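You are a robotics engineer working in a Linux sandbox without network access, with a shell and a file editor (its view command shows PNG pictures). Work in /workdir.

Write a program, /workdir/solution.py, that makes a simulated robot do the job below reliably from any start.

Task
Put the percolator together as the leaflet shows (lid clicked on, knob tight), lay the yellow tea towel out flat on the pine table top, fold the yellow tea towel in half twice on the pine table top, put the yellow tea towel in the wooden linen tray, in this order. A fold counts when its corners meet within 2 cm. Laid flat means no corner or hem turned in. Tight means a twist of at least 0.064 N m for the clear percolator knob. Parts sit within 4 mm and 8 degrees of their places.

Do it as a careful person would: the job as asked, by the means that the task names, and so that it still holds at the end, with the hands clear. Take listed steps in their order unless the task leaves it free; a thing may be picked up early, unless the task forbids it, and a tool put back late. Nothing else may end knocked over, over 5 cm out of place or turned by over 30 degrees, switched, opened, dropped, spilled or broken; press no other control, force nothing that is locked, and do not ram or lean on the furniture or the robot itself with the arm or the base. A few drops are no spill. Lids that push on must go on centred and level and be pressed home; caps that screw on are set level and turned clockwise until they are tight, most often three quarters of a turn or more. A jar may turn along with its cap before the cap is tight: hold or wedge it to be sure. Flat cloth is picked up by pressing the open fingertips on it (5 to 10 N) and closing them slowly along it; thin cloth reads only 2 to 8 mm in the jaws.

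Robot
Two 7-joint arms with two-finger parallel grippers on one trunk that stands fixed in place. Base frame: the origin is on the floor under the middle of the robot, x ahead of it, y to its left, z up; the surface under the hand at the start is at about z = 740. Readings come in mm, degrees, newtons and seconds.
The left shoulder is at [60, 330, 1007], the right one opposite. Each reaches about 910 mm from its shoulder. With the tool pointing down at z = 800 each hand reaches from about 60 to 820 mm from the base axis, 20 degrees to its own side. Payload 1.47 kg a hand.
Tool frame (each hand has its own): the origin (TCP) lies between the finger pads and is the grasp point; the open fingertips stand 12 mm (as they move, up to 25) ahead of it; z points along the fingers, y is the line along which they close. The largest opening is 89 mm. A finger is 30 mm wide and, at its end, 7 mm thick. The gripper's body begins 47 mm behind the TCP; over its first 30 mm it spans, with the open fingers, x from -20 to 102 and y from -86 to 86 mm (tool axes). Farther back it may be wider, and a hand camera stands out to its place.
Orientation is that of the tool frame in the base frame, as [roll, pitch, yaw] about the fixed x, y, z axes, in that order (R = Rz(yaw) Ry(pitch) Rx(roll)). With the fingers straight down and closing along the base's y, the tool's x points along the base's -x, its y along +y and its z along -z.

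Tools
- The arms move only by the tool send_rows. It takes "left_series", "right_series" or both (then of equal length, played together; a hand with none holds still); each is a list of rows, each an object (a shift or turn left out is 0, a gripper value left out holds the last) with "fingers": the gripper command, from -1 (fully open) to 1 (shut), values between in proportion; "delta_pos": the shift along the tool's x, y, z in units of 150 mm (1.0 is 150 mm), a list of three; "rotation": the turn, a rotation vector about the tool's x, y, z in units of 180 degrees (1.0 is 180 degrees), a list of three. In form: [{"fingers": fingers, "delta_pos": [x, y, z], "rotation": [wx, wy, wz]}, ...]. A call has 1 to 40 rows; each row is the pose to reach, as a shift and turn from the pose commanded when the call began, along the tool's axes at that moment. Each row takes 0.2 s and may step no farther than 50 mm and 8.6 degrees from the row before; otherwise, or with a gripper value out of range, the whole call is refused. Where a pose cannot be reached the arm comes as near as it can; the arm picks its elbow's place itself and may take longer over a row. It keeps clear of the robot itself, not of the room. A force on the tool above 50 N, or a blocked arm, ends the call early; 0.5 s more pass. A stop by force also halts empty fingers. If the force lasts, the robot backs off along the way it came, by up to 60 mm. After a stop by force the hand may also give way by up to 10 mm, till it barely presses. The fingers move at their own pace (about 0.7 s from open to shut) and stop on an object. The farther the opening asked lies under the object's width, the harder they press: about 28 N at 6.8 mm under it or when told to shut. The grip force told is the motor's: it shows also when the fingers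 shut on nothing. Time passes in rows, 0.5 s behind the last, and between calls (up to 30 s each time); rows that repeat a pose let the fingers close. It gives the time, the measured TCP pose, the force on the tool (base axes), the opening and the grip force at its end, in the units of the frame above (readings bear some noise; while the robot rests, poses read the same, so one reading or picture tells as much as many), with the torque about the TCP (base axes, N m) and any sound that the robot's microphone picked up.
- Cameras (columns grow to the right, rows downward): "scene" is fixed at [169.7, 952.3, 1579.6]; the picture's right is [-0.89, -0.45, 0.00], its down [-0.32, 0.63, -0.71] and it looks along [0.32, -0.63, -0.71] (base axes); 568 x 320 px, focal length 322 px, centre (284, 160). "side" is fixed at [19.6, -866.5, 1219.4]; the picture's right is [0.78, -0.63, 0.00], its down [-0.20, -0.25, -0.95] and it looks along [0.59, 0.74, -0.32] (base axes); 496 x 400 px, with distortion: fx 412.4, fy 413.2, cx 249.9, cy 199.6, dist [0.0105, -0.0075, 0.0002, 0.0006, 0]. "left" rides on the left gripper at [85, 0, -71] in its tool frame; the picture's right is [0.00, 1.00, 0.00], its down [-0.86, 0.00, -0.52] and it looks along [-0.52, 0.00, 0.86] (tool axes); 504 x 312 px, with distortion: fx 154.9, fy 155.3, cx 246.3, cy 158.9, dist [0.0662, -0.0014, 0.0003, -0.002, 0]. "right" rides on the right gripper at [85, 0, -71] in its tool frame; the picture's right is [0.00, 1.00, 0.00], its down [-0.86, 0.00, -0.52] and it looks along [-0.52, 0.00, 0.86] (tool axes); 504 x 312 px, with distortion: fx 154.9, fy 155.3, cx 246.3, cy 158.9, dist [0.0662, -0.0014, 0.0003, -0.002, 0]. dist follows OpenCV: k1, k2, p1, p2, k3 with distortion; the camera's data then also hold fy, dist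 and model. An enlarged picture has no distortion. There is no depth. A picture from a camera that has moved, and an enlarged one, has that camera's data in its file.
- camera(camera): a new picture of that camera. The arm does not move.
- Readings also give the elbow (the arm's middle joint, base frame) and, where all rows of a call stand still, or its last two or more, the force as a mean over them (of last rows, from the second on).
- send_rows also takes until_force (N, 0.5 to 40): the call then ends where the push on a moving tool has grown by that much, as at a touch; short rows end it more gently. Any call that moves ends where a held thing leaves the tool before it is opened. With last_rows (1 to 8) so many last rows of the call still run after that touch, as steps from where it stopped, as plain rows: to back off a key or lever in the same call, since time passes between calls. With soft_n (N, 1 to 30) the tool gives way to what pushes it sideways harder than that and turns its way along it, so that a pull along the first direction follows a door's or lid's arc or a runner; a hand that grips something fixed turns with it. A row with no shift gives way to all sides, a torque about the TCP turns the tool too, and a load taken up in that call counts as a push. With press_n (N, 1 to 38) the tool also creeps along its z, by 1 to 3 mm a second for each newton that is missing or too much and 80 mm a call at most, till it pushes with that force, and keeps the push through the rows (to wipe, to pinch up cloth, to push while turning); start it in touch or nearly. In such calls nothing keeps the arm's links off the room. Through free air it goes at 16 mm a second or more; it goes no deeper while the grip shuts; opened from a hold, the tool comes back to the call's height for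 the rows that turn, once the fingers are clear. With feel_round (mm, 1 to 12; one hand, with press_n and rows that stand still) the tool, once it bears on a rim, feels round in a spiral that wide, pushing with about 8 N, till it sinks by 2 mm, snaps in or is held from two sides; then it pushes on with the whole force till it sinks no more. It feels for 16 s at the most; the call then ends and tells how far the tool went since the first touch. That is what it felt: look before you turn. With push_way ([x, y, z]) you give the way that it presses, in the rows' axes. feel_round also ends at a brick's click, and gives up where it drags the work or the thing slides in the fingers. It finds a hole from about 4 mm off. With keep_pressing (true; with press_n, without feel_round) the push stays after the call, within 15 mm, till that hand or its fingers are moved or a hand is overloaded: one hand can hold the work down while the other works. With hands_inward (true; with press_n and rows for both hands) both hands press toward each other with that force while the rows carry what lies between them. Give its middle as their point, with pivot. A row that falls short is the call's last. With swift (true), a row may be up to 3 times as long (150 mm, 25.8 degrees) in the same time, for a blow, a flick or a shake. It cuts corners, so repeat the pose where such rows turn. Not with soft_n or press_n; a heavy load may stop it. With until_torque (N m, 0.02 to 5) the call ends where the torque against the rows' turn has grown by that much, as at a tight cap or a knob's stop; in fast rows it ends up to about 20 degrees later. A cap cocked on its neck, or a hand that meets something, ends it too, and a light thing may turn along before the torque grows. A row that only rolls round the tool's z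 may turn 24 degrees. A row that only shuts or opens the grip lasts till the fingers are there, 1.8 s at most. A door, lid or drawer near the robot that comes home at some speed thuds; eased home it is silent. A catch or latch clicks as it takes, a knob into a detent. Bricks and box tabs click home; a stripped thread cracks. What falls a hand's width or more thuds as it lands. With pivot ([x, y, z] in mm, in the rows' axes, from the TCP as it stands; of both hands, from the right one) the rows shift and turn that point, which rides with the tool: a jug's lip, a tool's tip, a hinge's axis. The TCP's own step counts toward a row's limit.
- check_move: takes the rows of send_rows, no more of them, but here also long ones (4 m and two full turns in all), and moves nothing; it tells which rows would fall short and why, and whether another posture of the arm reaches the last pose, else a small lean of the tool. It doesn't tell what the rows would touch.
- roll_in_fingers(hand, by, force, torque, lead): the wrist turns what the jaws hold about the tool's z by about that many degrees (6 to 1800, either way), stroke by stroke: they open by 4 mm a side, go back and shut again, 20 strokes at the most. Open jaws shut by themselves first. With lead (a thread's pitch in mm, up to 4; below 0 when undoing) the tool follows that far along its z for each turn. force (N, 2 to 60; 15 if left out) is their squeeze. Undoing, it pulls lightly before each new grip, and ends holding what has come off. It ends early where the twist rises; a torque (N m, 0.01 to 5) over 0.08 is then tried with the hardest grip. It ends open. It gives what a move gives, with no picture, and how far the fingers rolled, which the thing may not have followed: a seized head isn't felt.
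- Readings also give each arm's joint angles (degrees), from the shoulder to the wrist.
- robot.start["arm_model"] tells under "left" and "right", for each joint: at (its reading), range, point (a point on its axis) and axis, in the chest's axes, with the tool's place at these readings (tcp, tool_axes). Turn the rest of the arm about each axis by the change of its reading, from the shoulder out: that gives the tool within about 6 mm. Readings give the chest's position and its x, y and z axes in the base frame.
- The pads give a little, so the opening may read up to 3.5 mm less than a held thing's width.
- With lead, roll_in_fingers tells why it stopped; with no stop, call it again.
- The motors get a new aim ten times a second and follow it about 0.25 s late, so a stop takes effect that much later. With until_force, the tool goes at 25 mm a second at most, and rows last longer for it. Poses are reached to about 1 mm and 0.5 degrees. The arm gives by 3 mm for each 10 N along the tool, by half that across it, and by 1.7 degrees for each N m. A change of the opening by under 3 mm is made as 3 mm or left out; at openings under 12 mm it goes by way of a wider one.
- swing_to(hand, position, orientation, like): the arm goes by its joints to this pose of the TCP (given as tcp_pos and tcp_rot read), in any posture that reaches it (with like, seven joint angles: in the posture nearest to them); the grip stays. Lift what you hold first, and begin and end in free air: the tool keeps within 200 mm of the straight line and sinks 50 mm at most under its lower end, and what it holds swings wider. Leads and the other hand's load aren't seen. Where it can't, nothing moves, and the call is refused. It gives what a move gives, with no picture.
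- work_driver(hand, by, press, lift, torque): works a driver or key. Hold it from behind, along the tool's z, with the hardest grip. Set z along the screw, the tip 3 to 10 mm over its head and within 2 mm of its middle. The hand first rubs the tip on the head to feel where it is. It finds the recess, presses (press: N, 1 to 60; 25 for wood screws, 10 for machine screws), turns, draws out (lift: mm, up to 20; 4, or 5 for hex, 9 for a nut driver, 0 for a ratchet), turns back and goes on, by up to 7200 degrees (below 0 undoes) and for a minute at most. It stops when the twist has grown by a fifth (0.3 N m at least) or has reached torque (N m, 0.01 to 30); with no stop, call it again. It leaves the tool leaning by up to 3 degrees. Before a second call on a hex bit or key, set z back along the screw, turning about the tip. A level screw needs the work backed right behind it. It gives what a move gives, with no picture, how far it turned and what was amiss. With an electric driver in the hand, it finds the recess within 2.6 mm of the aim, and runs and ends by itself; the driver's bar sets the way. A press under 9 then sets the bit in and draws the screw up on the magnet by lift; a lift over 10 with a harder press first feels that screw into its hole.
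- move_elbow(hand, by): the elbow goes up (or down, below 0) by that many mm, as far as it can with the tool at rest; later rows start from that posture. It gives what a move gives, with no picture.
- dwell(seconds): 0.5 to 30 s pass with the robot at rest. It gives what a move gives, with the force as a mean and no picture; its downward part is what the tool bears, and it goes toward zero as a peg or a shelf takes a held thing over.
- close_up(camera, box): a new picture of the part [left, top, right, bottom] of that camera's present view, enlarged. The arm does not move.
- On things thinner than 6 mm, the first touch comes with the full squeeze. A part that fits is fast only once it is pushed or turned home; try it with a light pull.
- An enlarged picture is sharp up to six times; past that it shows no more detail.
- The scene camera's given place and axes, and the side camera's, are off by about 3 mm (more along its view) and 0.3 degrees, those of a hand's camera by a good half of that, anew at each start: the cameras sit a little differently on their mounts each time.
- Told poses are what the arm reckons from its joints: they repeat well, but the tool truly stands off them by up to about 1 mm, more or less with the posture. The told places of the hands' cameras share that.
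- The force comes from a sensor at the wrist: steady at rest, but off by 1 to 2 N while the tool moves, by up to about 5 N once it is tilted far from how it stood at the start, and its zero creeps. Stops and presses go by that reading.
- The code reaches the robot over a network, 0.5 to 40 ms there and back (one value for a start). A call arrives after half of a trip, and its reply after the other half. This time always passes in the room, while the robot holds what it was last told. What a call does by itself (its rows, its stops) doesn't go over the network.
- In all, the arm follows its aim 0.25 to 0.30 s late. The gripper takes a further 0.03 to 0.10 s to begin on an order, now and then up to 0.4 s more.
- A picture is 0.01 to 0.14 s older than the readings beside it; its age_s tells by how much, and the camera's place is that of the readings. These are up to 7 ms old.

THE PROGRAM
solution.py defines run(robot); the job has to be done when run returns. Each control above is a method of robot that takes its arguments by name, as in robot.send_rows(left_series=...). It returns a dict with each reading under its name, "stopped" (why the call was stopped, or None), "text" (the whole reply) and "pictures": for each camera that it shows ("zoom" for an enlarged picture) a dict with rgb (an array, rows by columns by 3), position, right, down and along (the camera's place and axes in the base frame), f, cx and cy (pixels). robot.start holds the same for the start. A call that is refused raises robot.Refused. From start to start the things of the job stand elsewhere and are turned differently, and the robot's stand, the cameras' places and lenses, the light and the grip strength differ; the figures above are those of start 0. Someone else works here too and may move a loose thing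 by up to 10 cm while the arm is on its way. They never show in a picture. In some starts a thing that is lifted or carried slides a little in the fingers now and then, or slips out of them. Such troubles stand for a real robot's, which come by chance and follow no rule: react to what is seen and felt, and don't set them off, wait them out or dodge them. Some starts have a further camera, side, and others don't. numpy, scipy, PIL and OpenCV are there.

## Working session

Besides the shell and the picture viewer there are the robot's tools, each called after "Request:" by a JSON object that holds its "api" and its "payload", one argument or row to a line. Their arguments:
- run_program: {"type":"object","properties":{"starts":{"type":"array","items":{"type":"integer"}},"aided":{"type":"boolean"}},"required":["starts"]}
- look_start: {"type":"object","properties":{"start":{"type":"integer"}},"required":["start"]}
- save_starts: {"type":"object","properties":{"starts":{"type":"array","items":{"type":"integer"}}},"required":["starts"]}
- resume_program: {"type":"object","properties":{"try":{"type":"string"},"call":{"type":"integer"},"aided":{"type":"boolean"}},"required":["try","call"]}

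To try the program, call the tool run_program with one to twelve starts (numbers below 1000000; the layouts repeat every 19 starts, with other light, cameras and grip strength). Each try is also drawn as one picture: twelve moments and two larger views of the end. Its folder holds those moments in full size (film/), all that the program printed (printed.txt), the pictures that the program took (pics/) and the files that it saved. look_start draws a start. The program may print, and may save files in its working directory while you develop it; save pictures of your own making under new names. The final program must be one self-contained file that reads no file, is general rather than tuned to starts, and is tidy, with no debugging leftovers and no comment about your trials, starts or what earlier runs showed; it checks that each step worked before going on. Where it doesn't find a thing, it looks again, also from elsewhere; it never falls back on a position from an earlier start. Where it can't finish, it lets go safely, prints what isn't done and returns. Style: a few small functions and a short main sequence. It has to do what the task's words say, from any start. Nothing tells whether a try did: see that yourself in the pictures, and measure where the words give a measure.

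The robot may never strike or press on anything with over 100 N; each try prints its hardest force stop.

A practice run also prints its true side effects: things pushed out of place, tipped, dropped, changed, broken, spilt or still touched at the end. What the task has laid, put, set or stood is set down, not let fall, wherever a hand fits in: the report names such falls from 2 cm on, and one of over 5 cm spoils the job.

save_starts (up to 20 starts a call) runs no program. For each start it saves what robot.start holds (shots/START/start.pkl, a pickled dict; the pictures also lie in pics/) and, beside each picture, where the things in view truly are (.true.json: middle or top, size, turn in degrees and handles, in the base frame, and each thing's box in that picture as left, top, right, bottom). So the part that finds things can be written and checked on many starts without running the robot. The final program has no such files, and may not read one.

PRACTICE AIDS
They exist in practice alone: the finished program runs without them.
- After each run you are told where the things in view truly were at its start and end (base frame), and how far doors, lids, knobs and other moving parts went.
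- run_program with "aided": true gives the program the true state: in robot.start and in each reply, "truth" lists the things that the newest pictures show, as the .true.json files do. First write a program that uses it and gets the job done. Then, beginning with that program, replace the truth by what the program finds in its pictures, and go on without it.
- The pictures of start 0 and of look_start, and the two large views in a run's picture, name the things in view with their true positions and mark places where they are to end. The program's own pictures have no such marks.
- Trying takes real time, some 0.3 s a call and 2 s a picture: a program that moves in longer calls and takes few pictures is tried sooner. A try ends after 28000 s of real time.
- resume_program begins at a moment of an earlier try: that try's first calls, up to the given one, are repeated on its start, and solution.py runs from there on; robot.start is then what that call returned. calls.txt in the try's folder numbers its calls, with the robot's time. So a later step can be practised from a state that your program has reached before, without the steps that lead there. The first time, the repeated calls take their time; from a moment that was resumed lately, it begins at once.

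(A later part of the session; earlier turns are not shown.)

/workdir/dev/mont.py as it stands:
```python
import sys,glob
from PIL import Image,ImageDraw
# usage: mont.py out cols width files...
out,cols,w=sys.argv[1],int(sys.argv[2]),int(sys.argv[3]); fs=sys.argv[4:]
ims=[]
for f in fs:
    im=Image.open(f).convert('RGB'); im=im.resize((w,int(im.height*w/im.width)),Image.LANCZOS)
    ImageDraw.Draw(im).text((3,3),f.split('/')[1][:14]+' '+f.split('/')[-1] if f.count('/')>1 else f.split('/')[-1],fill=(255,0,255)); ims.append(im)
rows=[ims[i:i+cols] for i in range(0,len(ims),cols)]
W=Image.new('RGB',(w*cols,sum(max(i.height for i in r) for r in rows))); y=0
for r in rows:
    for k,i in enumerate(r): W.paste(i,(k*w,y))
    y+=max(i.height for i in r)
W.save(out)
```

```bash
cd /workdir && ls dev && cat mk.sh bl.sh && wc -l dev/*.py solution.py
```

```text
dbg.py
e1.py
e10.py
e11.py
e12.py
e13.py
e14.py
e15.py
e16.py
e17.py
e18.py
e19.py
e2.py
e20.py
e21.py
e22.py
e23.py
e24.py
e25.py
e26.py
e27.py
e28.py
e29.py
e3.py
e30.py
e31.py
e32.py
e33.py
e34.py
e35.py
e36.py
e37.py
e38.py
e39.py
e4.py
e40.py
e41.py
e42.py
e43.py
e44.py
e45.py
e5.py
e6.py
e7.py
e8.py
e9.py
kin.py
lib0.py
mont.py
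off.py
old2_p6.py
old3_p6.py
old_p4.py
old_p6.py
p0_head.py
p1_arms.py
p2_view.py
p3_parts_see.py
p4_towel_see.py
p5_percolator.py
p6_towel.py
p7_room.py
r.py
t1.py
t10.py
t11.py
t12.py
t13.py
t2.py
t3.py
t4.py
t5.py
t6.py
t7.py
t8.py
t9.py
tw.py
v.py
#!/bin/bash
cd /workdir/dev; cat p0_head.py p1_arms.py p2_view.py p3_parts_see.py p4_towel_see.py dbg.py "$@" > ../solution.py; cd ..; python3 -c "import solution"; date
#!/bin/bash
# bl.sh cols width : log + montage of the newest run
d=$(ls -d runs/* | tail -1); grep -vE "^\[ *[0-9]+\] (shut|   box|   true|LOOK|   seen)" $d/log.txt | cut -c9-170; ls $d/j*.png >/dev/null 2>&1 && python3 dev/mont.py m0.png ${1:-6} ${2:-260} $d/j*.png
    39 dev/dbg.py
    22 dev/e1.py
     2 dev/e10.py
     9 dev/e11.py
    29 dev/e12.py
    25 dev/e13.py
    15 dev/e14.py
    16 dev/e15.py
    41 dev/e16.py
    29 dev/e17.py
    33 dev/e18.py
    29 dev/e19.py
    21 dev/e2.py
    32 dev/e20.py
    28 dev/e21.py
     4 dev/e22.py
    22 dev/e23.py
    17 dev/e24.py
    18 dev/e25.py
    29 dev/e26.py
    52 dev/e27.py
    57 dev/e28.py
    53 dev/e29.py
    44 dev/e3.py
    62 dev/e30.py
    25 dev/e31.py
    30 dev/e32.py
    31 dev/e33.py
    28 dev/e34.py
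    16 dev/e35.py
    31 dev/e36.py
    49 dev/e37.py
    56 dev/e38.py
    61 dev/e39.py
     3 dev/e4.py
    63 dev/e40.py
    23 dev/e41.py
    21 dev/e42.py
    24 dev/e43.py
     5 dev/e44.py
    15 dev/e45.py
    14 dev/e5.py
    56 dev/e6.py
    13 dev/e7.py
     4 dev/e8.py
    18 dev/e9.py
    23 dev/kin.py
    56 dev/lib0.py
    14 dev/mont.py
    26 dev/off.py
   262 dev/old2_p6.py
   305 dev/old3_p6.py
   140 dev/old_p4.py
   166 dev/old_p6.py
    41 dev/p0_head.py
   162 dev/p1_arms.py
    96 dev/p2_view.py
    75 dev/p3_parts_see.py
   140 dev/p4_towel_see.py
   232 dev/p5_percolator.py
   350 dev/p6_towel.py
   178 dev/p7_room.py
     1 dev/r.py
    27 dev/t1.py
    25 dev/t10.py
     9 dev/t11.py
     9 dev/t12.py
    12 dev/t13.py
    15 dev/t2.py
    14 dev/t3.py
    14 dev/t4.py
    21 dev/t5.py
     6 dev/t6.py
    19 dev/t7.py
    11 dev/t8.py
     7 dev/t9.py
    88 dev/tw.py
     7 dev/v.py
  1212 solution.py
  5077 total
```

```bash
cd /workdir && cat dev/p0_head.py dev/p1_arms.py dev/p6_towel.py
```

```text
"""Assemble the percolator, then spread, fold and put away the tea towel."""
import collections
import itertools

import cv2
import numpy as np
from scipy import ndimage
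from scipy.optimize import least_squares
from scipy.spatial.transform import Rotation

HANDS = ("left", "right")
SIDE = {"left": 1.0, "right": -1.0}
OPEN = 89.0
TABLE = 740.0


class Failed(Exception):
    """A step could not be done."""


def unit(v):
    v = np.asarray(v, float)
    return v / np.linalg.norm(v)


def norm(v):
    return float(np.linalg.norm(v))


def heading(v):
    return float(np.degrees(np.arctan2(v[1], v[0])))


def toward(angle):
    return np.array([np.cos(np.radians(angle)), np.sin(np.radians(angle))])


def wrap(angle, period=360.0):
    return (angle + period / 2) % period - period / 2


# ---------------------------------------------------------------- moving the arms

def pose(xy, z, yaw, lean=(0.0, 0.0)):
    """A hand pose: place, turn about the vertical, and the way the fingers lean (degrees).

    At yaw 0 the fingers close along y and the camera is on the robot's side."""
    return np.array([xy[0], xy[1], z, yaw, lean[0], lean[1]], float)


def axes_of(p):
    lean = Rotation.from_rotvec([p[5], -p[4], 0.0], degrees=True)
    return (lean * Rotation.from_euler("z", p[3], degrees=True)).as_matrix() @ np.diag([-1.0, 1.0, -1.0])


def raised(p, dz):
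    return p + [0, 0, dz, 0, 0, 0]


def shifted(p, xy):
    return p + [xy[0], xy[1], 0, 0, 0, 0]


def turned(p, angle):
    return p + [0, 0, 0, angle, 0, 0]


def fingertip(gap):
    """How far the fingertips stand ahead of the TCP at this opening."""
    return 25.0 - 13.0 * ((gap - 10.0) / 79.0) ** 2


class Arms:
    """The robot's controls, with poses in the base frame."""

    def __init__(self, robot):
        self.robot = robot
        self.now = robot.dwell(seconds=0.5)
        self.shoulder = {h: np.array(self.now["chest position"][:2]) + [60.0, 330.0 * SIDE[h]] for h in HANDS}
        self.aim = {h: self.pose(h) for h in HANDS}
        self.camera_shift = {h: np.zeros(3) for h in HANDS}

    def axes(self, hand):
        return Rotation.from_euler("xyz", self.now[hand + "_tcp_rot"], degrees=True).as_matrix()

    def place(self, hand):
        return np.array(self.now[hand + "_tcp_pos"], float)

    def gap(self, hand):
        return self.now[hand + "_finger_gap"]

    def force(self, hand):
        return np.array(self.now[hand + "_contact_force"], float)

    def wrist(self, hand, xy, yaw):
        """The last joint's angle that this yaw takes with the elbow up."""
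        return SIDE[hand] * (yaw - heading(np.asarray(xy[:2]) - self.shoulder[hand])) - 180.0

    def yaw_for(self, hand, xy, wrist):
        return SIDE[hand] * (wrist - self.wrist(hand, xy, 0.0))

    def easy_yaw(self, hand, xy, yaw, period=360.0, wrist=0.0):
        """The yaw, give or take whole periods, that leaves the last joint nearest to `wrist`."""
        return yaw - SIDE[hand] * period * round((self.wrist(hand, xy, yaw) - wrist) / period)

    def pose(self, hand):
        axes, place = self.axes(hand), self.place(hand)
        flat = axes[:2, 2]
        lean = flat / max(norm(flat), 1e-9) * np.degrees(np.arctan2(norm(flat), -axes[2, 2]))
        yaw = heading(Rotation.from_rotvec([-lean[1], lean[0], 0], degrees=True).apply(-axes[:, 0]))
        return pose(place, place[2], self.easy_yaw(hand, place, yaw, wrist=self.now[hand + "_joint angles"][6]), lean)

    def call(self, control, hands, goals=None, **arguments):
        """Use a control, and keep track of the poses that the next rows will start from."""
        self.now = getattr(self.robot, control)(**arguments)
        if self.now["stopped"] and "as was ask" not in self.now["stopped"] and "torque" not in self.now["stopped"]: say(self, 'STOP ' + control)  #DBG
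        for hand in hands:
            found = self.pose(hand)
            goal = goals[hand] if goals and not self.now["stopped"] else found
            self.aim[hand] = goal + 0.3 * (found - goal) if norm(found - goal) < 2.0 else found
        return self.now["stopped"]

    def rows(self, hand, poses, gaps):
        place, axes = self.aim[hand][:3], axes_of(self.aim[hand])
        rows = []
        for p, gap in zip(poses, gaps):
            row = {"delta_pos": (axes.T @ (p[:3] - place) / 150.0).tolist(),
                   "rotation": (Rotation.from_matrix(axes.T @ axes_of(p)).as_rotvec() / np.pi).tolist()}
            if gap is not None:
                row["fingers"] = float(np.clip(1.0 - 2.0 * gap / OPEN, -1.0, 1.0))
            rows.append(row)
        return rows

    def trace(self, ways, speed, spin):
        """Cut each hand's way points into rows that the hands play together."""
        last = {h: self.aim[h] for h in ways}
        out = {h: [] for h in ways}
        for goals in zip(*ways.values()):
            steps = [g - last[h] for h, g in zip(ways, goals)]
            seconds = max(max(norm(s[:3]) / speed, (abs(s[3]) + norm(s[4:])) / spin) for s in steps)
            count = max(1, int(np.ceil(seconds / 0.2)))
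            for h, s in zip(ways, steps):
                out[h] += [last[h] + s * k / count for k in range(1, count + 1)]
                last[h] = last[h] + s
        return {h: poses + poses[-1:] for h, poses in out.items()}

    def move(self, ways, speed=220.0, gap=None, spin=40.0, **options):
        """Take one or both hands through their way points; returns why it stopped, or None."""
        poses = self.trace({h: np.atleast_2d(w) for h, w in ways.items()}, speed, spin)
        total = len(next(iter(poses.values())))
        size = int(np.ceil(total / np.ceil(total / 40)))
        for first in range(0, total, size):
            part = {h: p[first:first + size] for h, p in poses.items()}
            series = {h + "_series": self.rows(h, p, [gap] * size) for h, p in part.items()}
            if self.call("send_rows", part, {h: p[-1] for h, p in part.items()}, **series, **options):
                return self.now["stopped"]
            if any(norm(self.place(h) - p[-1][:3]) > 15 for h, p in part.items()):
                log('SHORT', [(h[0], self.place(h).astype(int), p[-1].astype(int)) for h, p in part.items()], [str(v)[8:90] for k, v in self.now.items() if 'reach' in k])  #DBG
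                return "out of reach"
        return None

    def travel(self, goals, height, **options):
        """Go up to a safe height, across, and down to the goals."""
        def lifted(p):
            return raised(p, max(0.0, height - p[2]))
        return self.move({h: [lifted(self.aim[h]), lifted(goal), goal] for h, goal in goals.items()}, **options)

    def fingers(self, hands, gaps, **options):
        gaps = np.atleast_1d(gaps)
        series = {h + "_series": self.rows(h, [self.aim[h]] * len(gaps), gaps) for h in hands}
        return self.call("send_rows", hands, None if options else self.aim, **series, **options)

    def work_fingers(self, strokes, press):
        """Open or shut slowly while pressing down; a stroke is (first gap, last gap, the hand's shift meanwhile)."""
        count = max(1, int(max(abs(last - first) for first, last, _ in strokes.values()) / 5))
        shares = np.clip(np.arange(count + 4) / count, 0, 1)
        series = {}
        for hand, (first, last, shift) in strokes.items():
            gaps = first + (last - first) * np.r_[0, shares[:-1]]
            series[hand + "_series"] = self.rows(hand, [shifted(self.aim[hand], share * shift) for share in shares],
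                                                 np.where(gaps < 13, 0.0, gaps))
        return self.call("send_rows", strokes, **series, press_n=press)

    def swing(self, hand, goal):
        """Go by the joints, and arrive with the elbow up."""
        reach = heading(goal[:2] - self.shoulder[hand]) * -SIDE[hand]
        like = [reach, 5.0, 0.0, 105.0, 0.0, 75.0, float(np.clip(self.wrist(hand, goal, goal[3]), -170, 170))]
        turn = Rotation.from_matrix(axes_of(goal)).as_euler("xyz", degrees=True)
        self.call("swing_to", [hand], {hand: goal}, hand=hand, position=goal[:3].tolist(), orientation=turn.tolist(),
                  like=like)

    def wait(self, seconds):
        self.call("dwell", [], seconds=seconds)

    def picture(self, hand, points=None):
        """The hand camera's picture, or the part of it that shows these points, enlarged."""
        shift = self.axes(hand) @ self.camera_shift[hand]
        whole = View(self.robot.camera(camera=hand)["pictures"][hand], shift)
        if points is None:
            return whole
        return View(self.robot.close_up(camera=hand, box=whole.box_round(points))["pictures"]["zoom"], shift)


# ---------------------------------------------------------------- handling the towel

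Spot = collections.namedtuple("Spot", "pose gap shift")


def level_spot(point, yaw, gap):
    return Spot(pose(point, TABLE + fingertip(gap), yaw), gap, np.zeros(2))


def top_spot(tip):
    """A grip of the top layer alone, a little way in from a pointed place."""
    return level_spot(tip.point + 48 * toward(tip.inward), tip.inward + 90, 44.0)


def edge_spot(point, inward, bite, thickness=1.3):
    """A grip of an edge: one finger holds the cloth down, the other comes along the table and scoops it up."""
    gap, way = bite + 7.0, toward(inward)
    tilt = thickness / (gap + 7)
    middle = point + (bite - gap / 2 - tilt * fingertip(gap)) * way
    return Spot(pose(middle, TABLE + fingertip(gap), inward + 90, np.degrees(tilt) * way), gap, (gap / 2 - 1) * way)


def tip_spot(sight, tip, inward):
    """A grip of a pointed place: of a flat corner by the hem that lies across `inward`, else across the point."""
    if sight.squareness(tip) > 0.4:
        swing = 45.0 if wrap(inward - tip.inward) > 0 else -45.0
        return edge_spot(tip.point + 17 * toward(tip.inward - swing), tip.inward + swing, BITE)
    middle = tip.point + 24 * toward(tip.inward)
    steps = np.arange(-40.0, 41.0)
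    across = toward(tip.inward + 90)
    covered = steps[sight.at(sight.mask, middle + steps[:, None] * across)]
    low, high = (covered.min(), covered.max()) if len(covered) else (0.0, 0.0)
    return level_spot(middle + (low + high) / 2 * across, tip.inward, float(np.clip(high - low + 8, 46, 70)))


def scoop_pose(point, inward, yaw, gap):
    """The inner fingertip bears on the folded towel at this point, and the outer one on the table beside it."""
    tilt, way, ahead = min(np.arcsin(STACK / (gap + 7)), np.radians(13)), toward(inward), fingertip(gap)
    return pose(point - (ahead * np.sin(tilt) + gap / 2 * np.cos(tilt)) * way,
                TABLE + ahead * np.cos(tilt) + (gap / 2 + 7) * np.sin(tilt), yaw, np.degrees(tilt) * way)


def pair(middle, height, span, angle=90.0, lean=0.0, spin=0.0):
    """Poses for hands that hold a line of the towel between them; a spin of 180 turns their cameras outward."""
    return {h: pose(middle + SIDE[h] * span / 2 * toward(angle), TABLE + height, angle - 90 + SIDE[h] * (90 + spin),
                    lean * toward(angle - 90)) for h in HANDS}


class Towel:
    """Both hands' work on the towel, within the clear part of the table from `low` to `high`."""

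    def __init__(self, arms, low, high):
        self.arms, self.low, self.high = arms, np.array(low, float), np.array(high, float)
        self.mid = np.array([self.low[0] + 200.0, max(self.high[1] - 270.0, (self.high[1] + self.low[1]) / 2 + 10)])
        self.near_hem = max(self.low[0] + 15.0, min(self.high[0] - 372.0, 290.0))
        self.level_yaw, self.tried, self.hem_helps = {}, [], True

    def usable(self, hand, xy, yaw):
        """The nearest yaw that the wrist can take there."""
        return self.arms.yaw_for(hand, xy, np.clip(self.arms.wrist(hand, xy, yaw), -165.0, 165.0))

    def sight(self, low, high):
        plan = Plan([self.arms.picture("left", patch(low, high, TABLE))], low, high, TABLE + 2)
        return Sight(plan, (plan.xy > self.low + 2).all(-1) & (plan.xy[..., 0] < self.high[0] - 2))

    def look(self, across=0.0, closely=True):
        xy = np.array([self.mid[0] + 10.0, max(self.mid[1] + across, -40.0)])
        self.arms.travel({"left": pose(xy, TABLE + 380, self.usable("left", xy, 0.0), (-8, 0))}, TABLE + 260, gap=OPEN)
        sight = self.sight(self.low - [10, 20], self.high + [10, 60])
        if closely:
            sight = self.sight(np.floor(sight.outline.min(0) - 40), np.ceil(sight.outline.max(0) + 40))
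        draw(self, sight)  #DBG
        return sight

    def cramp(self, hand, spot):
        """By how much the hand at this spot would be short of room or of reach."""
        place, ahead, across = spot.pose[:2], toward(spot.pose[3]), toward(spot.pose[3] + 90)
        fingers = np.array([place + a * ahead + b * across * (spot.gap / 2 + 7) for a in (-15, 15) for b in (-1, 1)])
        body = np.array([place + a * ahead + b * across for a in (-102, 20) for b in (-70, 70)])
        radius = norm(place - self.arms.shoulder[hand])
        return max(0.0, self.low[1] + 25 - fingers[:, 1].min(), fingers[:, 1].max() - self.high[1] - 10,
                   self.low[0] + 5 - place[0], fingers[:, 0].max() - self.high[0] + 3,
                   *(body.max(0) - self.high - [40, 70]), radius - 675, 195 - radius,
                   abs(self.arms.wrist(hand, place, spot.pose[3])) - 168)

    def facing(self, hand, spot, span):
        """The spot, turned so that the wrist can later point the cloth's `span` at the other hand."""
        turn = wrap(-90.0 * SIDE[hand] - span)
        best = min((spot._replace(pose=turned(spot.pose, 180.0 * k)) for k in range(-4, 5)),
                   key=lambda s: 50 * self.cramp(hand, s) + abs(SIDE[hand] * (s.pose[3] + turn) - 60.0))
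        self.level_yaw[hand] = best.pose[3] + turn
        return best

    def touch_down(self, spots, press):
        """Set the fingertips on their spots."""
        arms = self.arms
        mark(spots)  #DBG
        if arms.travel({h: raised(s.pose, 70) for h, s in spots.items()}, TABLE + 200):
            raise Failed("the towel is out of reach")
        for hand, spot in spots.items():
            arms.fingers([hand], spot.gap)
        arms.move({h: raised(s.pose, 45) for h, s in spots.items()}, speed=100)
        arms.move({h: raised(s.pose, 2) for h, s in spots.items()}, speed=25, until_force=press)
        arms.fingers(spots, [None] * 4, press_n=press)
        if max(arms.place(h)[2] - s.pose[2] for h, s in spots.items()) > 22:
            raise Failed("something is in the way of the fingers")

    def pinch(self, spots):
        arms = self.arms
        self.tried += [spot.pose[:2] for spot in spots.values()]
        self.touch_down(spots, 7)
        gaps = {h: s.gap for h, s in spots.items()}
        for _ in range(8):
            if not arms.work_fingers({h: (gaps[h], 0.0, s.shift * gaps[h] / s.gap) for h, s in spots.items()}, 7):
                break
            gaps = {h: arms.gap(h) for h in spots}
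        say(arms, 'shut', *spots)  #DBG
        self.carry({h: raised(arms.aim[h], 20) for h in spots}, speed=60)
        if min(arms.gap(h) for h in spots) < 1.3:
            raise Failed("the grip of the towel is too slight")

    def holds(self, hand):
        return 0.8 < self.arms.gap(hand) < 18

    def carry(self, ways, speed=130.0):
        if self.arms.move(ways, speed=speed):
            raise Failed("the towel could not be carried on")
        if not all(self.holds(h) for h in ways):
            raise Failed("the towel is not in the hand")

    def smooth_out(self, way, apart=np.zeros(2)):
        """Let go, and stroke the pinched-up ends out along this way without touching what lies flat."""
        arms = self.arms
        arms.fingers(HANDS, 21.0)
        ends = {h: shifted(arms.aim[h], 42 * way) for h in HANDS}
        arms.move({h: [end, shifted(raised(end, 70), SIDE[h] * apart)] for h, end in ends.items()}, speed=80)

    def let_go(self):
        """Set down whatever the hands hold, in the middle of the clear part."""
        arms = self.arms
        holding = sorted((h for h in HANDS if self.holds(h)), key=lambda h: arms.aim[h][2])
        for hand in sorted(HANDS, key=lambda h: holding.index(h) if h in holding else -1):
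            place = arms.aim[hand]
            if hand in holding and place[2] > TABLE + 70:
                xy = self.mid + [60, 150 * SIDE[hand]]
                yaw = self.usable(hand, xy, place[3])
                arms.move({hand: [pose(xy - [60, 40 * SIDE[hand]], place[2], yaw), pose(xy, TABLE + 45, yaw)]}, speed=150)
            arms.fingers([hand], max(50.0, arms.gap(hand)))
            arms.move({hand: raised(arms.aim[hand], 60)})
            park(arms, hand)

    # ---- spreading

    def trail(self):
        """Let the towel hang from the right hand, then draw it over the table: its lowest corner comes last."""
        arms = self.arms

        def at(across, height, lean):
            xy = self.mid + [0, across]
            return pose(xy, TABLE + height, self.usable("right", xy, -30.0), lean * unit(xy - arms.shoulder["right"]))

        self.carry({"right": [raised(arms.aim["right"], 120), at(190, 570, 55)]}, speed=200)
        arms.wait(1.0)
        self.carry({"right": [at(170, 520, 48), at(-130, 270, 0), at(-250, 230, 0)]})

    def abreast(self, x, height, width, lean=0.0):
        """Poses for the hands side by side."""
        places = {h: np.array([x, self.mid[1] + SIDE[h] * width / 2]) for h in HANDS}
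        return {h: pose(xy, TABLE + height, self.usable(h, xy, self.level_yaw[h]), (lean, 0)) for h, xy in places.items()}

    def carry_both(self, stands, speed=130.0):
        self.carry({h: [poses[h] for poses in stands] for h in HANDS}, speed)

    def carry_abreast(self, *stations):
        self.carry_both([self.abreast(*station) for station in stations])

    def stretch(self, most):
        """Lift the towel between the hands and draw it taut; returns how far apart they get."""
        arms, x = self.arms, self.low[0] + 170.0
        width = min(norm(arms.place("left") - arms.place("right")), 280.0)
        self.carry({h: raised(arms.aim[h], max(0.0, TABLE + 120 - arms.aim[h][2])) for h in HANDS})
        self.carry_abreast((x, 400, width))
        arms.move(self.abreast(x, 400, most), speed=25, until_force=2.0)
        width = norm(arms.place("left") - arms.place("right"))
        log('WIDTH', round(width), arms.gap('left'), arms.gap('right'), arms.force('left'), [round(arms.aim[h][3]) for h in HANDS])  #DBG
        return width

    def lay(self, width, length):
        """Draw the hanging towel over the table's front edge, and down flat behind it."""
        edge, end = self.low[0], self.near_hem + length
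        self.carry_abreast((edge - 15, 380, width, -22), (edge - 15, length - 28, width, -22), (edge + 140, 130, width),
                           (end - 40, 50, width), (end, 31, width))
        self.smooth_out(toward(0))

    def hem_spots(self, sight):
        """Grips for the ends of the likeliest long hem that the hands can get at, if there is one."""
        for score, left, right, inward in sight.long_hems():
            spots = {hand: self.facing(hand, tip_spot(sight, tip, inward), heading(other.point - tip.point))
                     for hand, tip, other in (("left", left, right), ("right", right, left))}
            log('HEM', round(score, 2), [(round(s.gap), round(self.cramp(h, s))) for h, s in spots.items()]) if score > 0.55 else 0  #DBG
            if score > 0.55 and max(self.cramp(h, s) for h, s in spots.items()) < 6:
                return spots
        return None

    def first_spot(self, sight):
        """Where to take the towel to let it hang: best by one of its own corners."""
        middle = sight.outline.mean(0)
        choices = [(-9.0, level_spot(middle, 0.0, 60.0), 0.0)]
        for tip in sight.tips:
            worth = sight.squareness(tip) + norm(tip.point - middle) / 100
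            choices += [(worth, tip_spot(sight, tip, tip.inward + turn), tip.inward) for turn in (-45, 45)]
            choices += [(worth - (0.5 if self.hem_helps else -0.5), top_spot(tip), tip.inward)]

        def promise(choice):
            spot = self.facing("right", *choice[1:])
            used = sum(norm(spot.pose[:2] - earlier) < 30 for earlier in self.tried[-3:])
            return choice[0] - 2 * used - self.cramp("right", spot) - 10 * bool(self.cramp("right", spot))

        return self.facing("right", *max(choices, key=promise)[1:])

    def lay_by_diagonal(self, sight):
        """Hang the towel from a tip, take the corner that trails, and lay it down from these two."""
        arms = self.arms
        park(arms, "left")
        self.pinch({"right": self.first_spot(sight)})
        self.trail()
        sight = self.look(110, closely=False)
        tip = max(sight.tips, key=lambda t: t.point[1])
        log('TRAIL', round(tip.point[1] - arms.place("right")[1]), round(sight.squareness(tip), 1))  #DBG
        spot = self.facing("left", tip_spot(sight, tip, tip.inward + 45 * np.sign(wrap(-90 - tip.inward))), tip.inward)
        if tip.point[1] < arms.place("right")[1] + 270 or self.cramp("left", spot):
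            park(arms, "left")
            down = shifted(raised(arms.aim["right"], -180), (0, 10))
            arms.move({"right": down}, speed=130)
            raise Failed("the towel trails too short")
        self.pinch({"left": spot})
        self.lay(self.stretch(500.0) - 20, 260)

    def spread(self, sight):
        spots = self.hem_spots(sight) if self.hem_helps else None
        if spots:
            self.pinch(spots)
            self.lay(self.stretch(LONG) - 6, SHORT - BITE)
        else:
            self.lay_by_diagonal(sight)
        return bool(spots)

    # ---- folding

    def fold_once(self, sight):
        """Lift the towel by the middles of its short hems, and draw it over the table's edge with both halves hanging."""
        arms, edge = self.arms, self.low[0]
        near_left, near_right, far_right, far_left = sight.corners
        left, right = (near_left + far_left) / 2, (near_right + far_right) / 2
        middle, span, angle = (left + right) / 2, norm(left - right) - 38, heading(left - right)
        self.pinch({h: Spot(p, 48.0, np.zeros(2)) for h, p in pair(middle, fingertip(48), span, angle).items()})

        def at(run, height, lean=0.0):
            return pair(np.array([edge + run, min(self.high[1] - 255, -60)]), height, span - 2, lean=lean)

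        self.carry_both([pair(middle, 215, span - 2, angle), at(-30, 215, -22)])
        arms.wait(1.0)
        self.carry_both([at(-30, 145, -22), at(90, 95), at(225, 48), at(265, 31)], 100)
        probe(arms, 'half')  #DBG
        ends = arms.aim["left"][:2], arms.aim["right"][:2]
        arms.fingers(["left"], 24)
        arms.fingers(["right"], 16)
        arms.move({"left": raised(arms.aim["left"], 40)}, speed=60)
        return ends

    def fold_again(self, left, right):
        """Lead the crease's right end, which still stands between the fingers, round by the near side onto its left end."""
        arms = self.arms
        park(arms, "left")
        arms.fingers(["right"], [0, 0])
        probe(arms, 'regrip', 'right')  #DBG
        middle, radius = (left + right) / 2, norm(left - right) / 2
        way = [pose(middle + np.sqrt(radius ** 2 - (height - 31) ** 2) * toward(-90 - turn), TABLE + height, -90 - turn)
               for turn, height in ((12, 62), (35, 90), (62, 105), (90, 110), (118, 105), (145, 90), (168, 66))]
        self.carry({"right": way + [pose(left + SET, TABLE + height, -270) for height in (50, 37)]}, speed=100)
        arms.fingers(["right"], 24)
        arms.move({"right": raised(arms.aim["right"], 40)}, speed=60)

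    def smooth(self, sight, floor=TABLE):
        """Hold the fold down at its open end, and stroke the top layers taut toward the loose corners."""
        arms = self.arms
        loose, fold, closed, _ = sight.corners
        along, back = unit(loose - fold), unit(closed - fold)
        tips = {"right": pose(fold + 10 * along + 17 * back, floor + 31, heading(back), 5 * along),
                "left": pose(loose - 42 * along + 28 * back, floor + 31, heading(back) + 180, -5 * along)}
        arms.travel({h: raised(p, 35) for h, p in tips.items()}, TABLE + 200, gap=0)
        for hand, press in (("right", 8.0), ("left", 1.5)):
            arms.move({hand: raised(tips[hand], 3)}, speed=25, until_force=press)
            arms.fingers([hand], [None] * 5, press_n=press)
        arms.move({"left": shifted(arms.aim["left"], 18 * along)}, speed=15, press_n=1.5)
        for hand in ("right", "left"):
            arms.move({hand: raised(arms.aim[hand], 45)}, speed=60)

    # ---- putting it away

    def scoop(self, sight):
        """Take all four layers at both ends of the crease."""
        arms = self.arms
        _, _, right, left = sight.corners
        along = unit(left - right)
        inward, gaps = heading(along) + 90, np.r_[np.linspace(60, 14, 12), 5, 5, 5]
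        points = {"left": left - 26 * along + 52 * toward(inward), "right": right + 26 * along + 52 * toward(inward)}
        strokes = {h: np.array([scoop_pose(points[h], inward, inward - 180 + 270 * SIDE[h], gap) for gap in gaps])
                   for h in HANDS}
        self.touch_down({h: Spot(strokes[h][0], gaps[0], np.zeros(2)) for h in HANDS}, 24)
        probe(arms, 'down', *HANDS)  #DBG
        series = {}
        for hand, stroke in strokes.items():
            stroke[:, 2] += arms.aim[hand][2] - stroke[0, 2] - 0.3 * (fingertip(gaps) - fingertip(gaps[0]))
            series[hand + "_series"] = arms.rows(hand, np.r_[stroke[1:], stroke[-1:]], np.where(gaps < 13, 0.0, gaps))
        arms.call("send_rows", HANDS, **series, press_n=24)
        arms.call("send_rows", HANDS, **{h + "_series": arms.rows(h, [raised(arms.aim[h], 10 * k) for k in (1, 2, 3, 3)], [None] * 4)
                                         for h in HANDS})
        probe(arms, 'lift', *HANDS)  #DBG

    def put_in(self, sight, middle, yaw):
        """Let the folded towel hang by its crease, and draw it over the tray's near wall and down inside."""
        arms = self.arms
        self.scoop(sight)
        left, right = arms.aim["left"][:2], arms.aim["right"][:2]
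        start, span, angle = (left + right) / 2, norm(left - right), heading(left - right)
        wall = middle + 5 * toward(yaw) - TRAY_WIDTH / 2 * toward(yaw - 90)

        def at(run, height, lean=0.0):
            return pair(wall + run * toward(yaw - 90), height, span, yaw, lean, 180)

        self.carry_both([pair(start - [run, 0], height, span, angle, 0, 180) for run, height in ((40, 120), (100, 200))]
                        + [at(-45, 230, -15)], 110)
        arms.wait(1.0)
        probe(arms, 'hang'); side(arms, np.r_[wall, 860], 'hang', 130)  #DBG
        self.carry_both([at(-45, 170, -15), at(20, 155), at(70, 120), at(130, 75), at(165, 42), at(165, 38)], 90)
        probe(arms, 'laid')  #DBG
        arms.fingers(HANDS, [21, 30, 40])
        arms.move({h: raised(arms.aim[h], 90) for h in HANDS}, speed=80)

    def look_in(self, middle):
        """The towel in the tray, seen from as straight above as the left hand gets."""
        arms = self.arms
        out = unit(middle - arms.shoulder["left"])
        arms.travel({"left": pose(middle - 120 * out, TABLE + 300, heading(out) + 180, 25 * out)}, TABLE + 260, gap=OPEN)
        low, high = np.floor(middle - 175), np.floor(middle + 175)
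        plan = Plan([arms.picture("left", patch(low, high, TABLE))], low, high, TABLE + 12)
        sight = Sight(plan, plan.seen)
        draw(self, sight)  #DBG
        return sight
```

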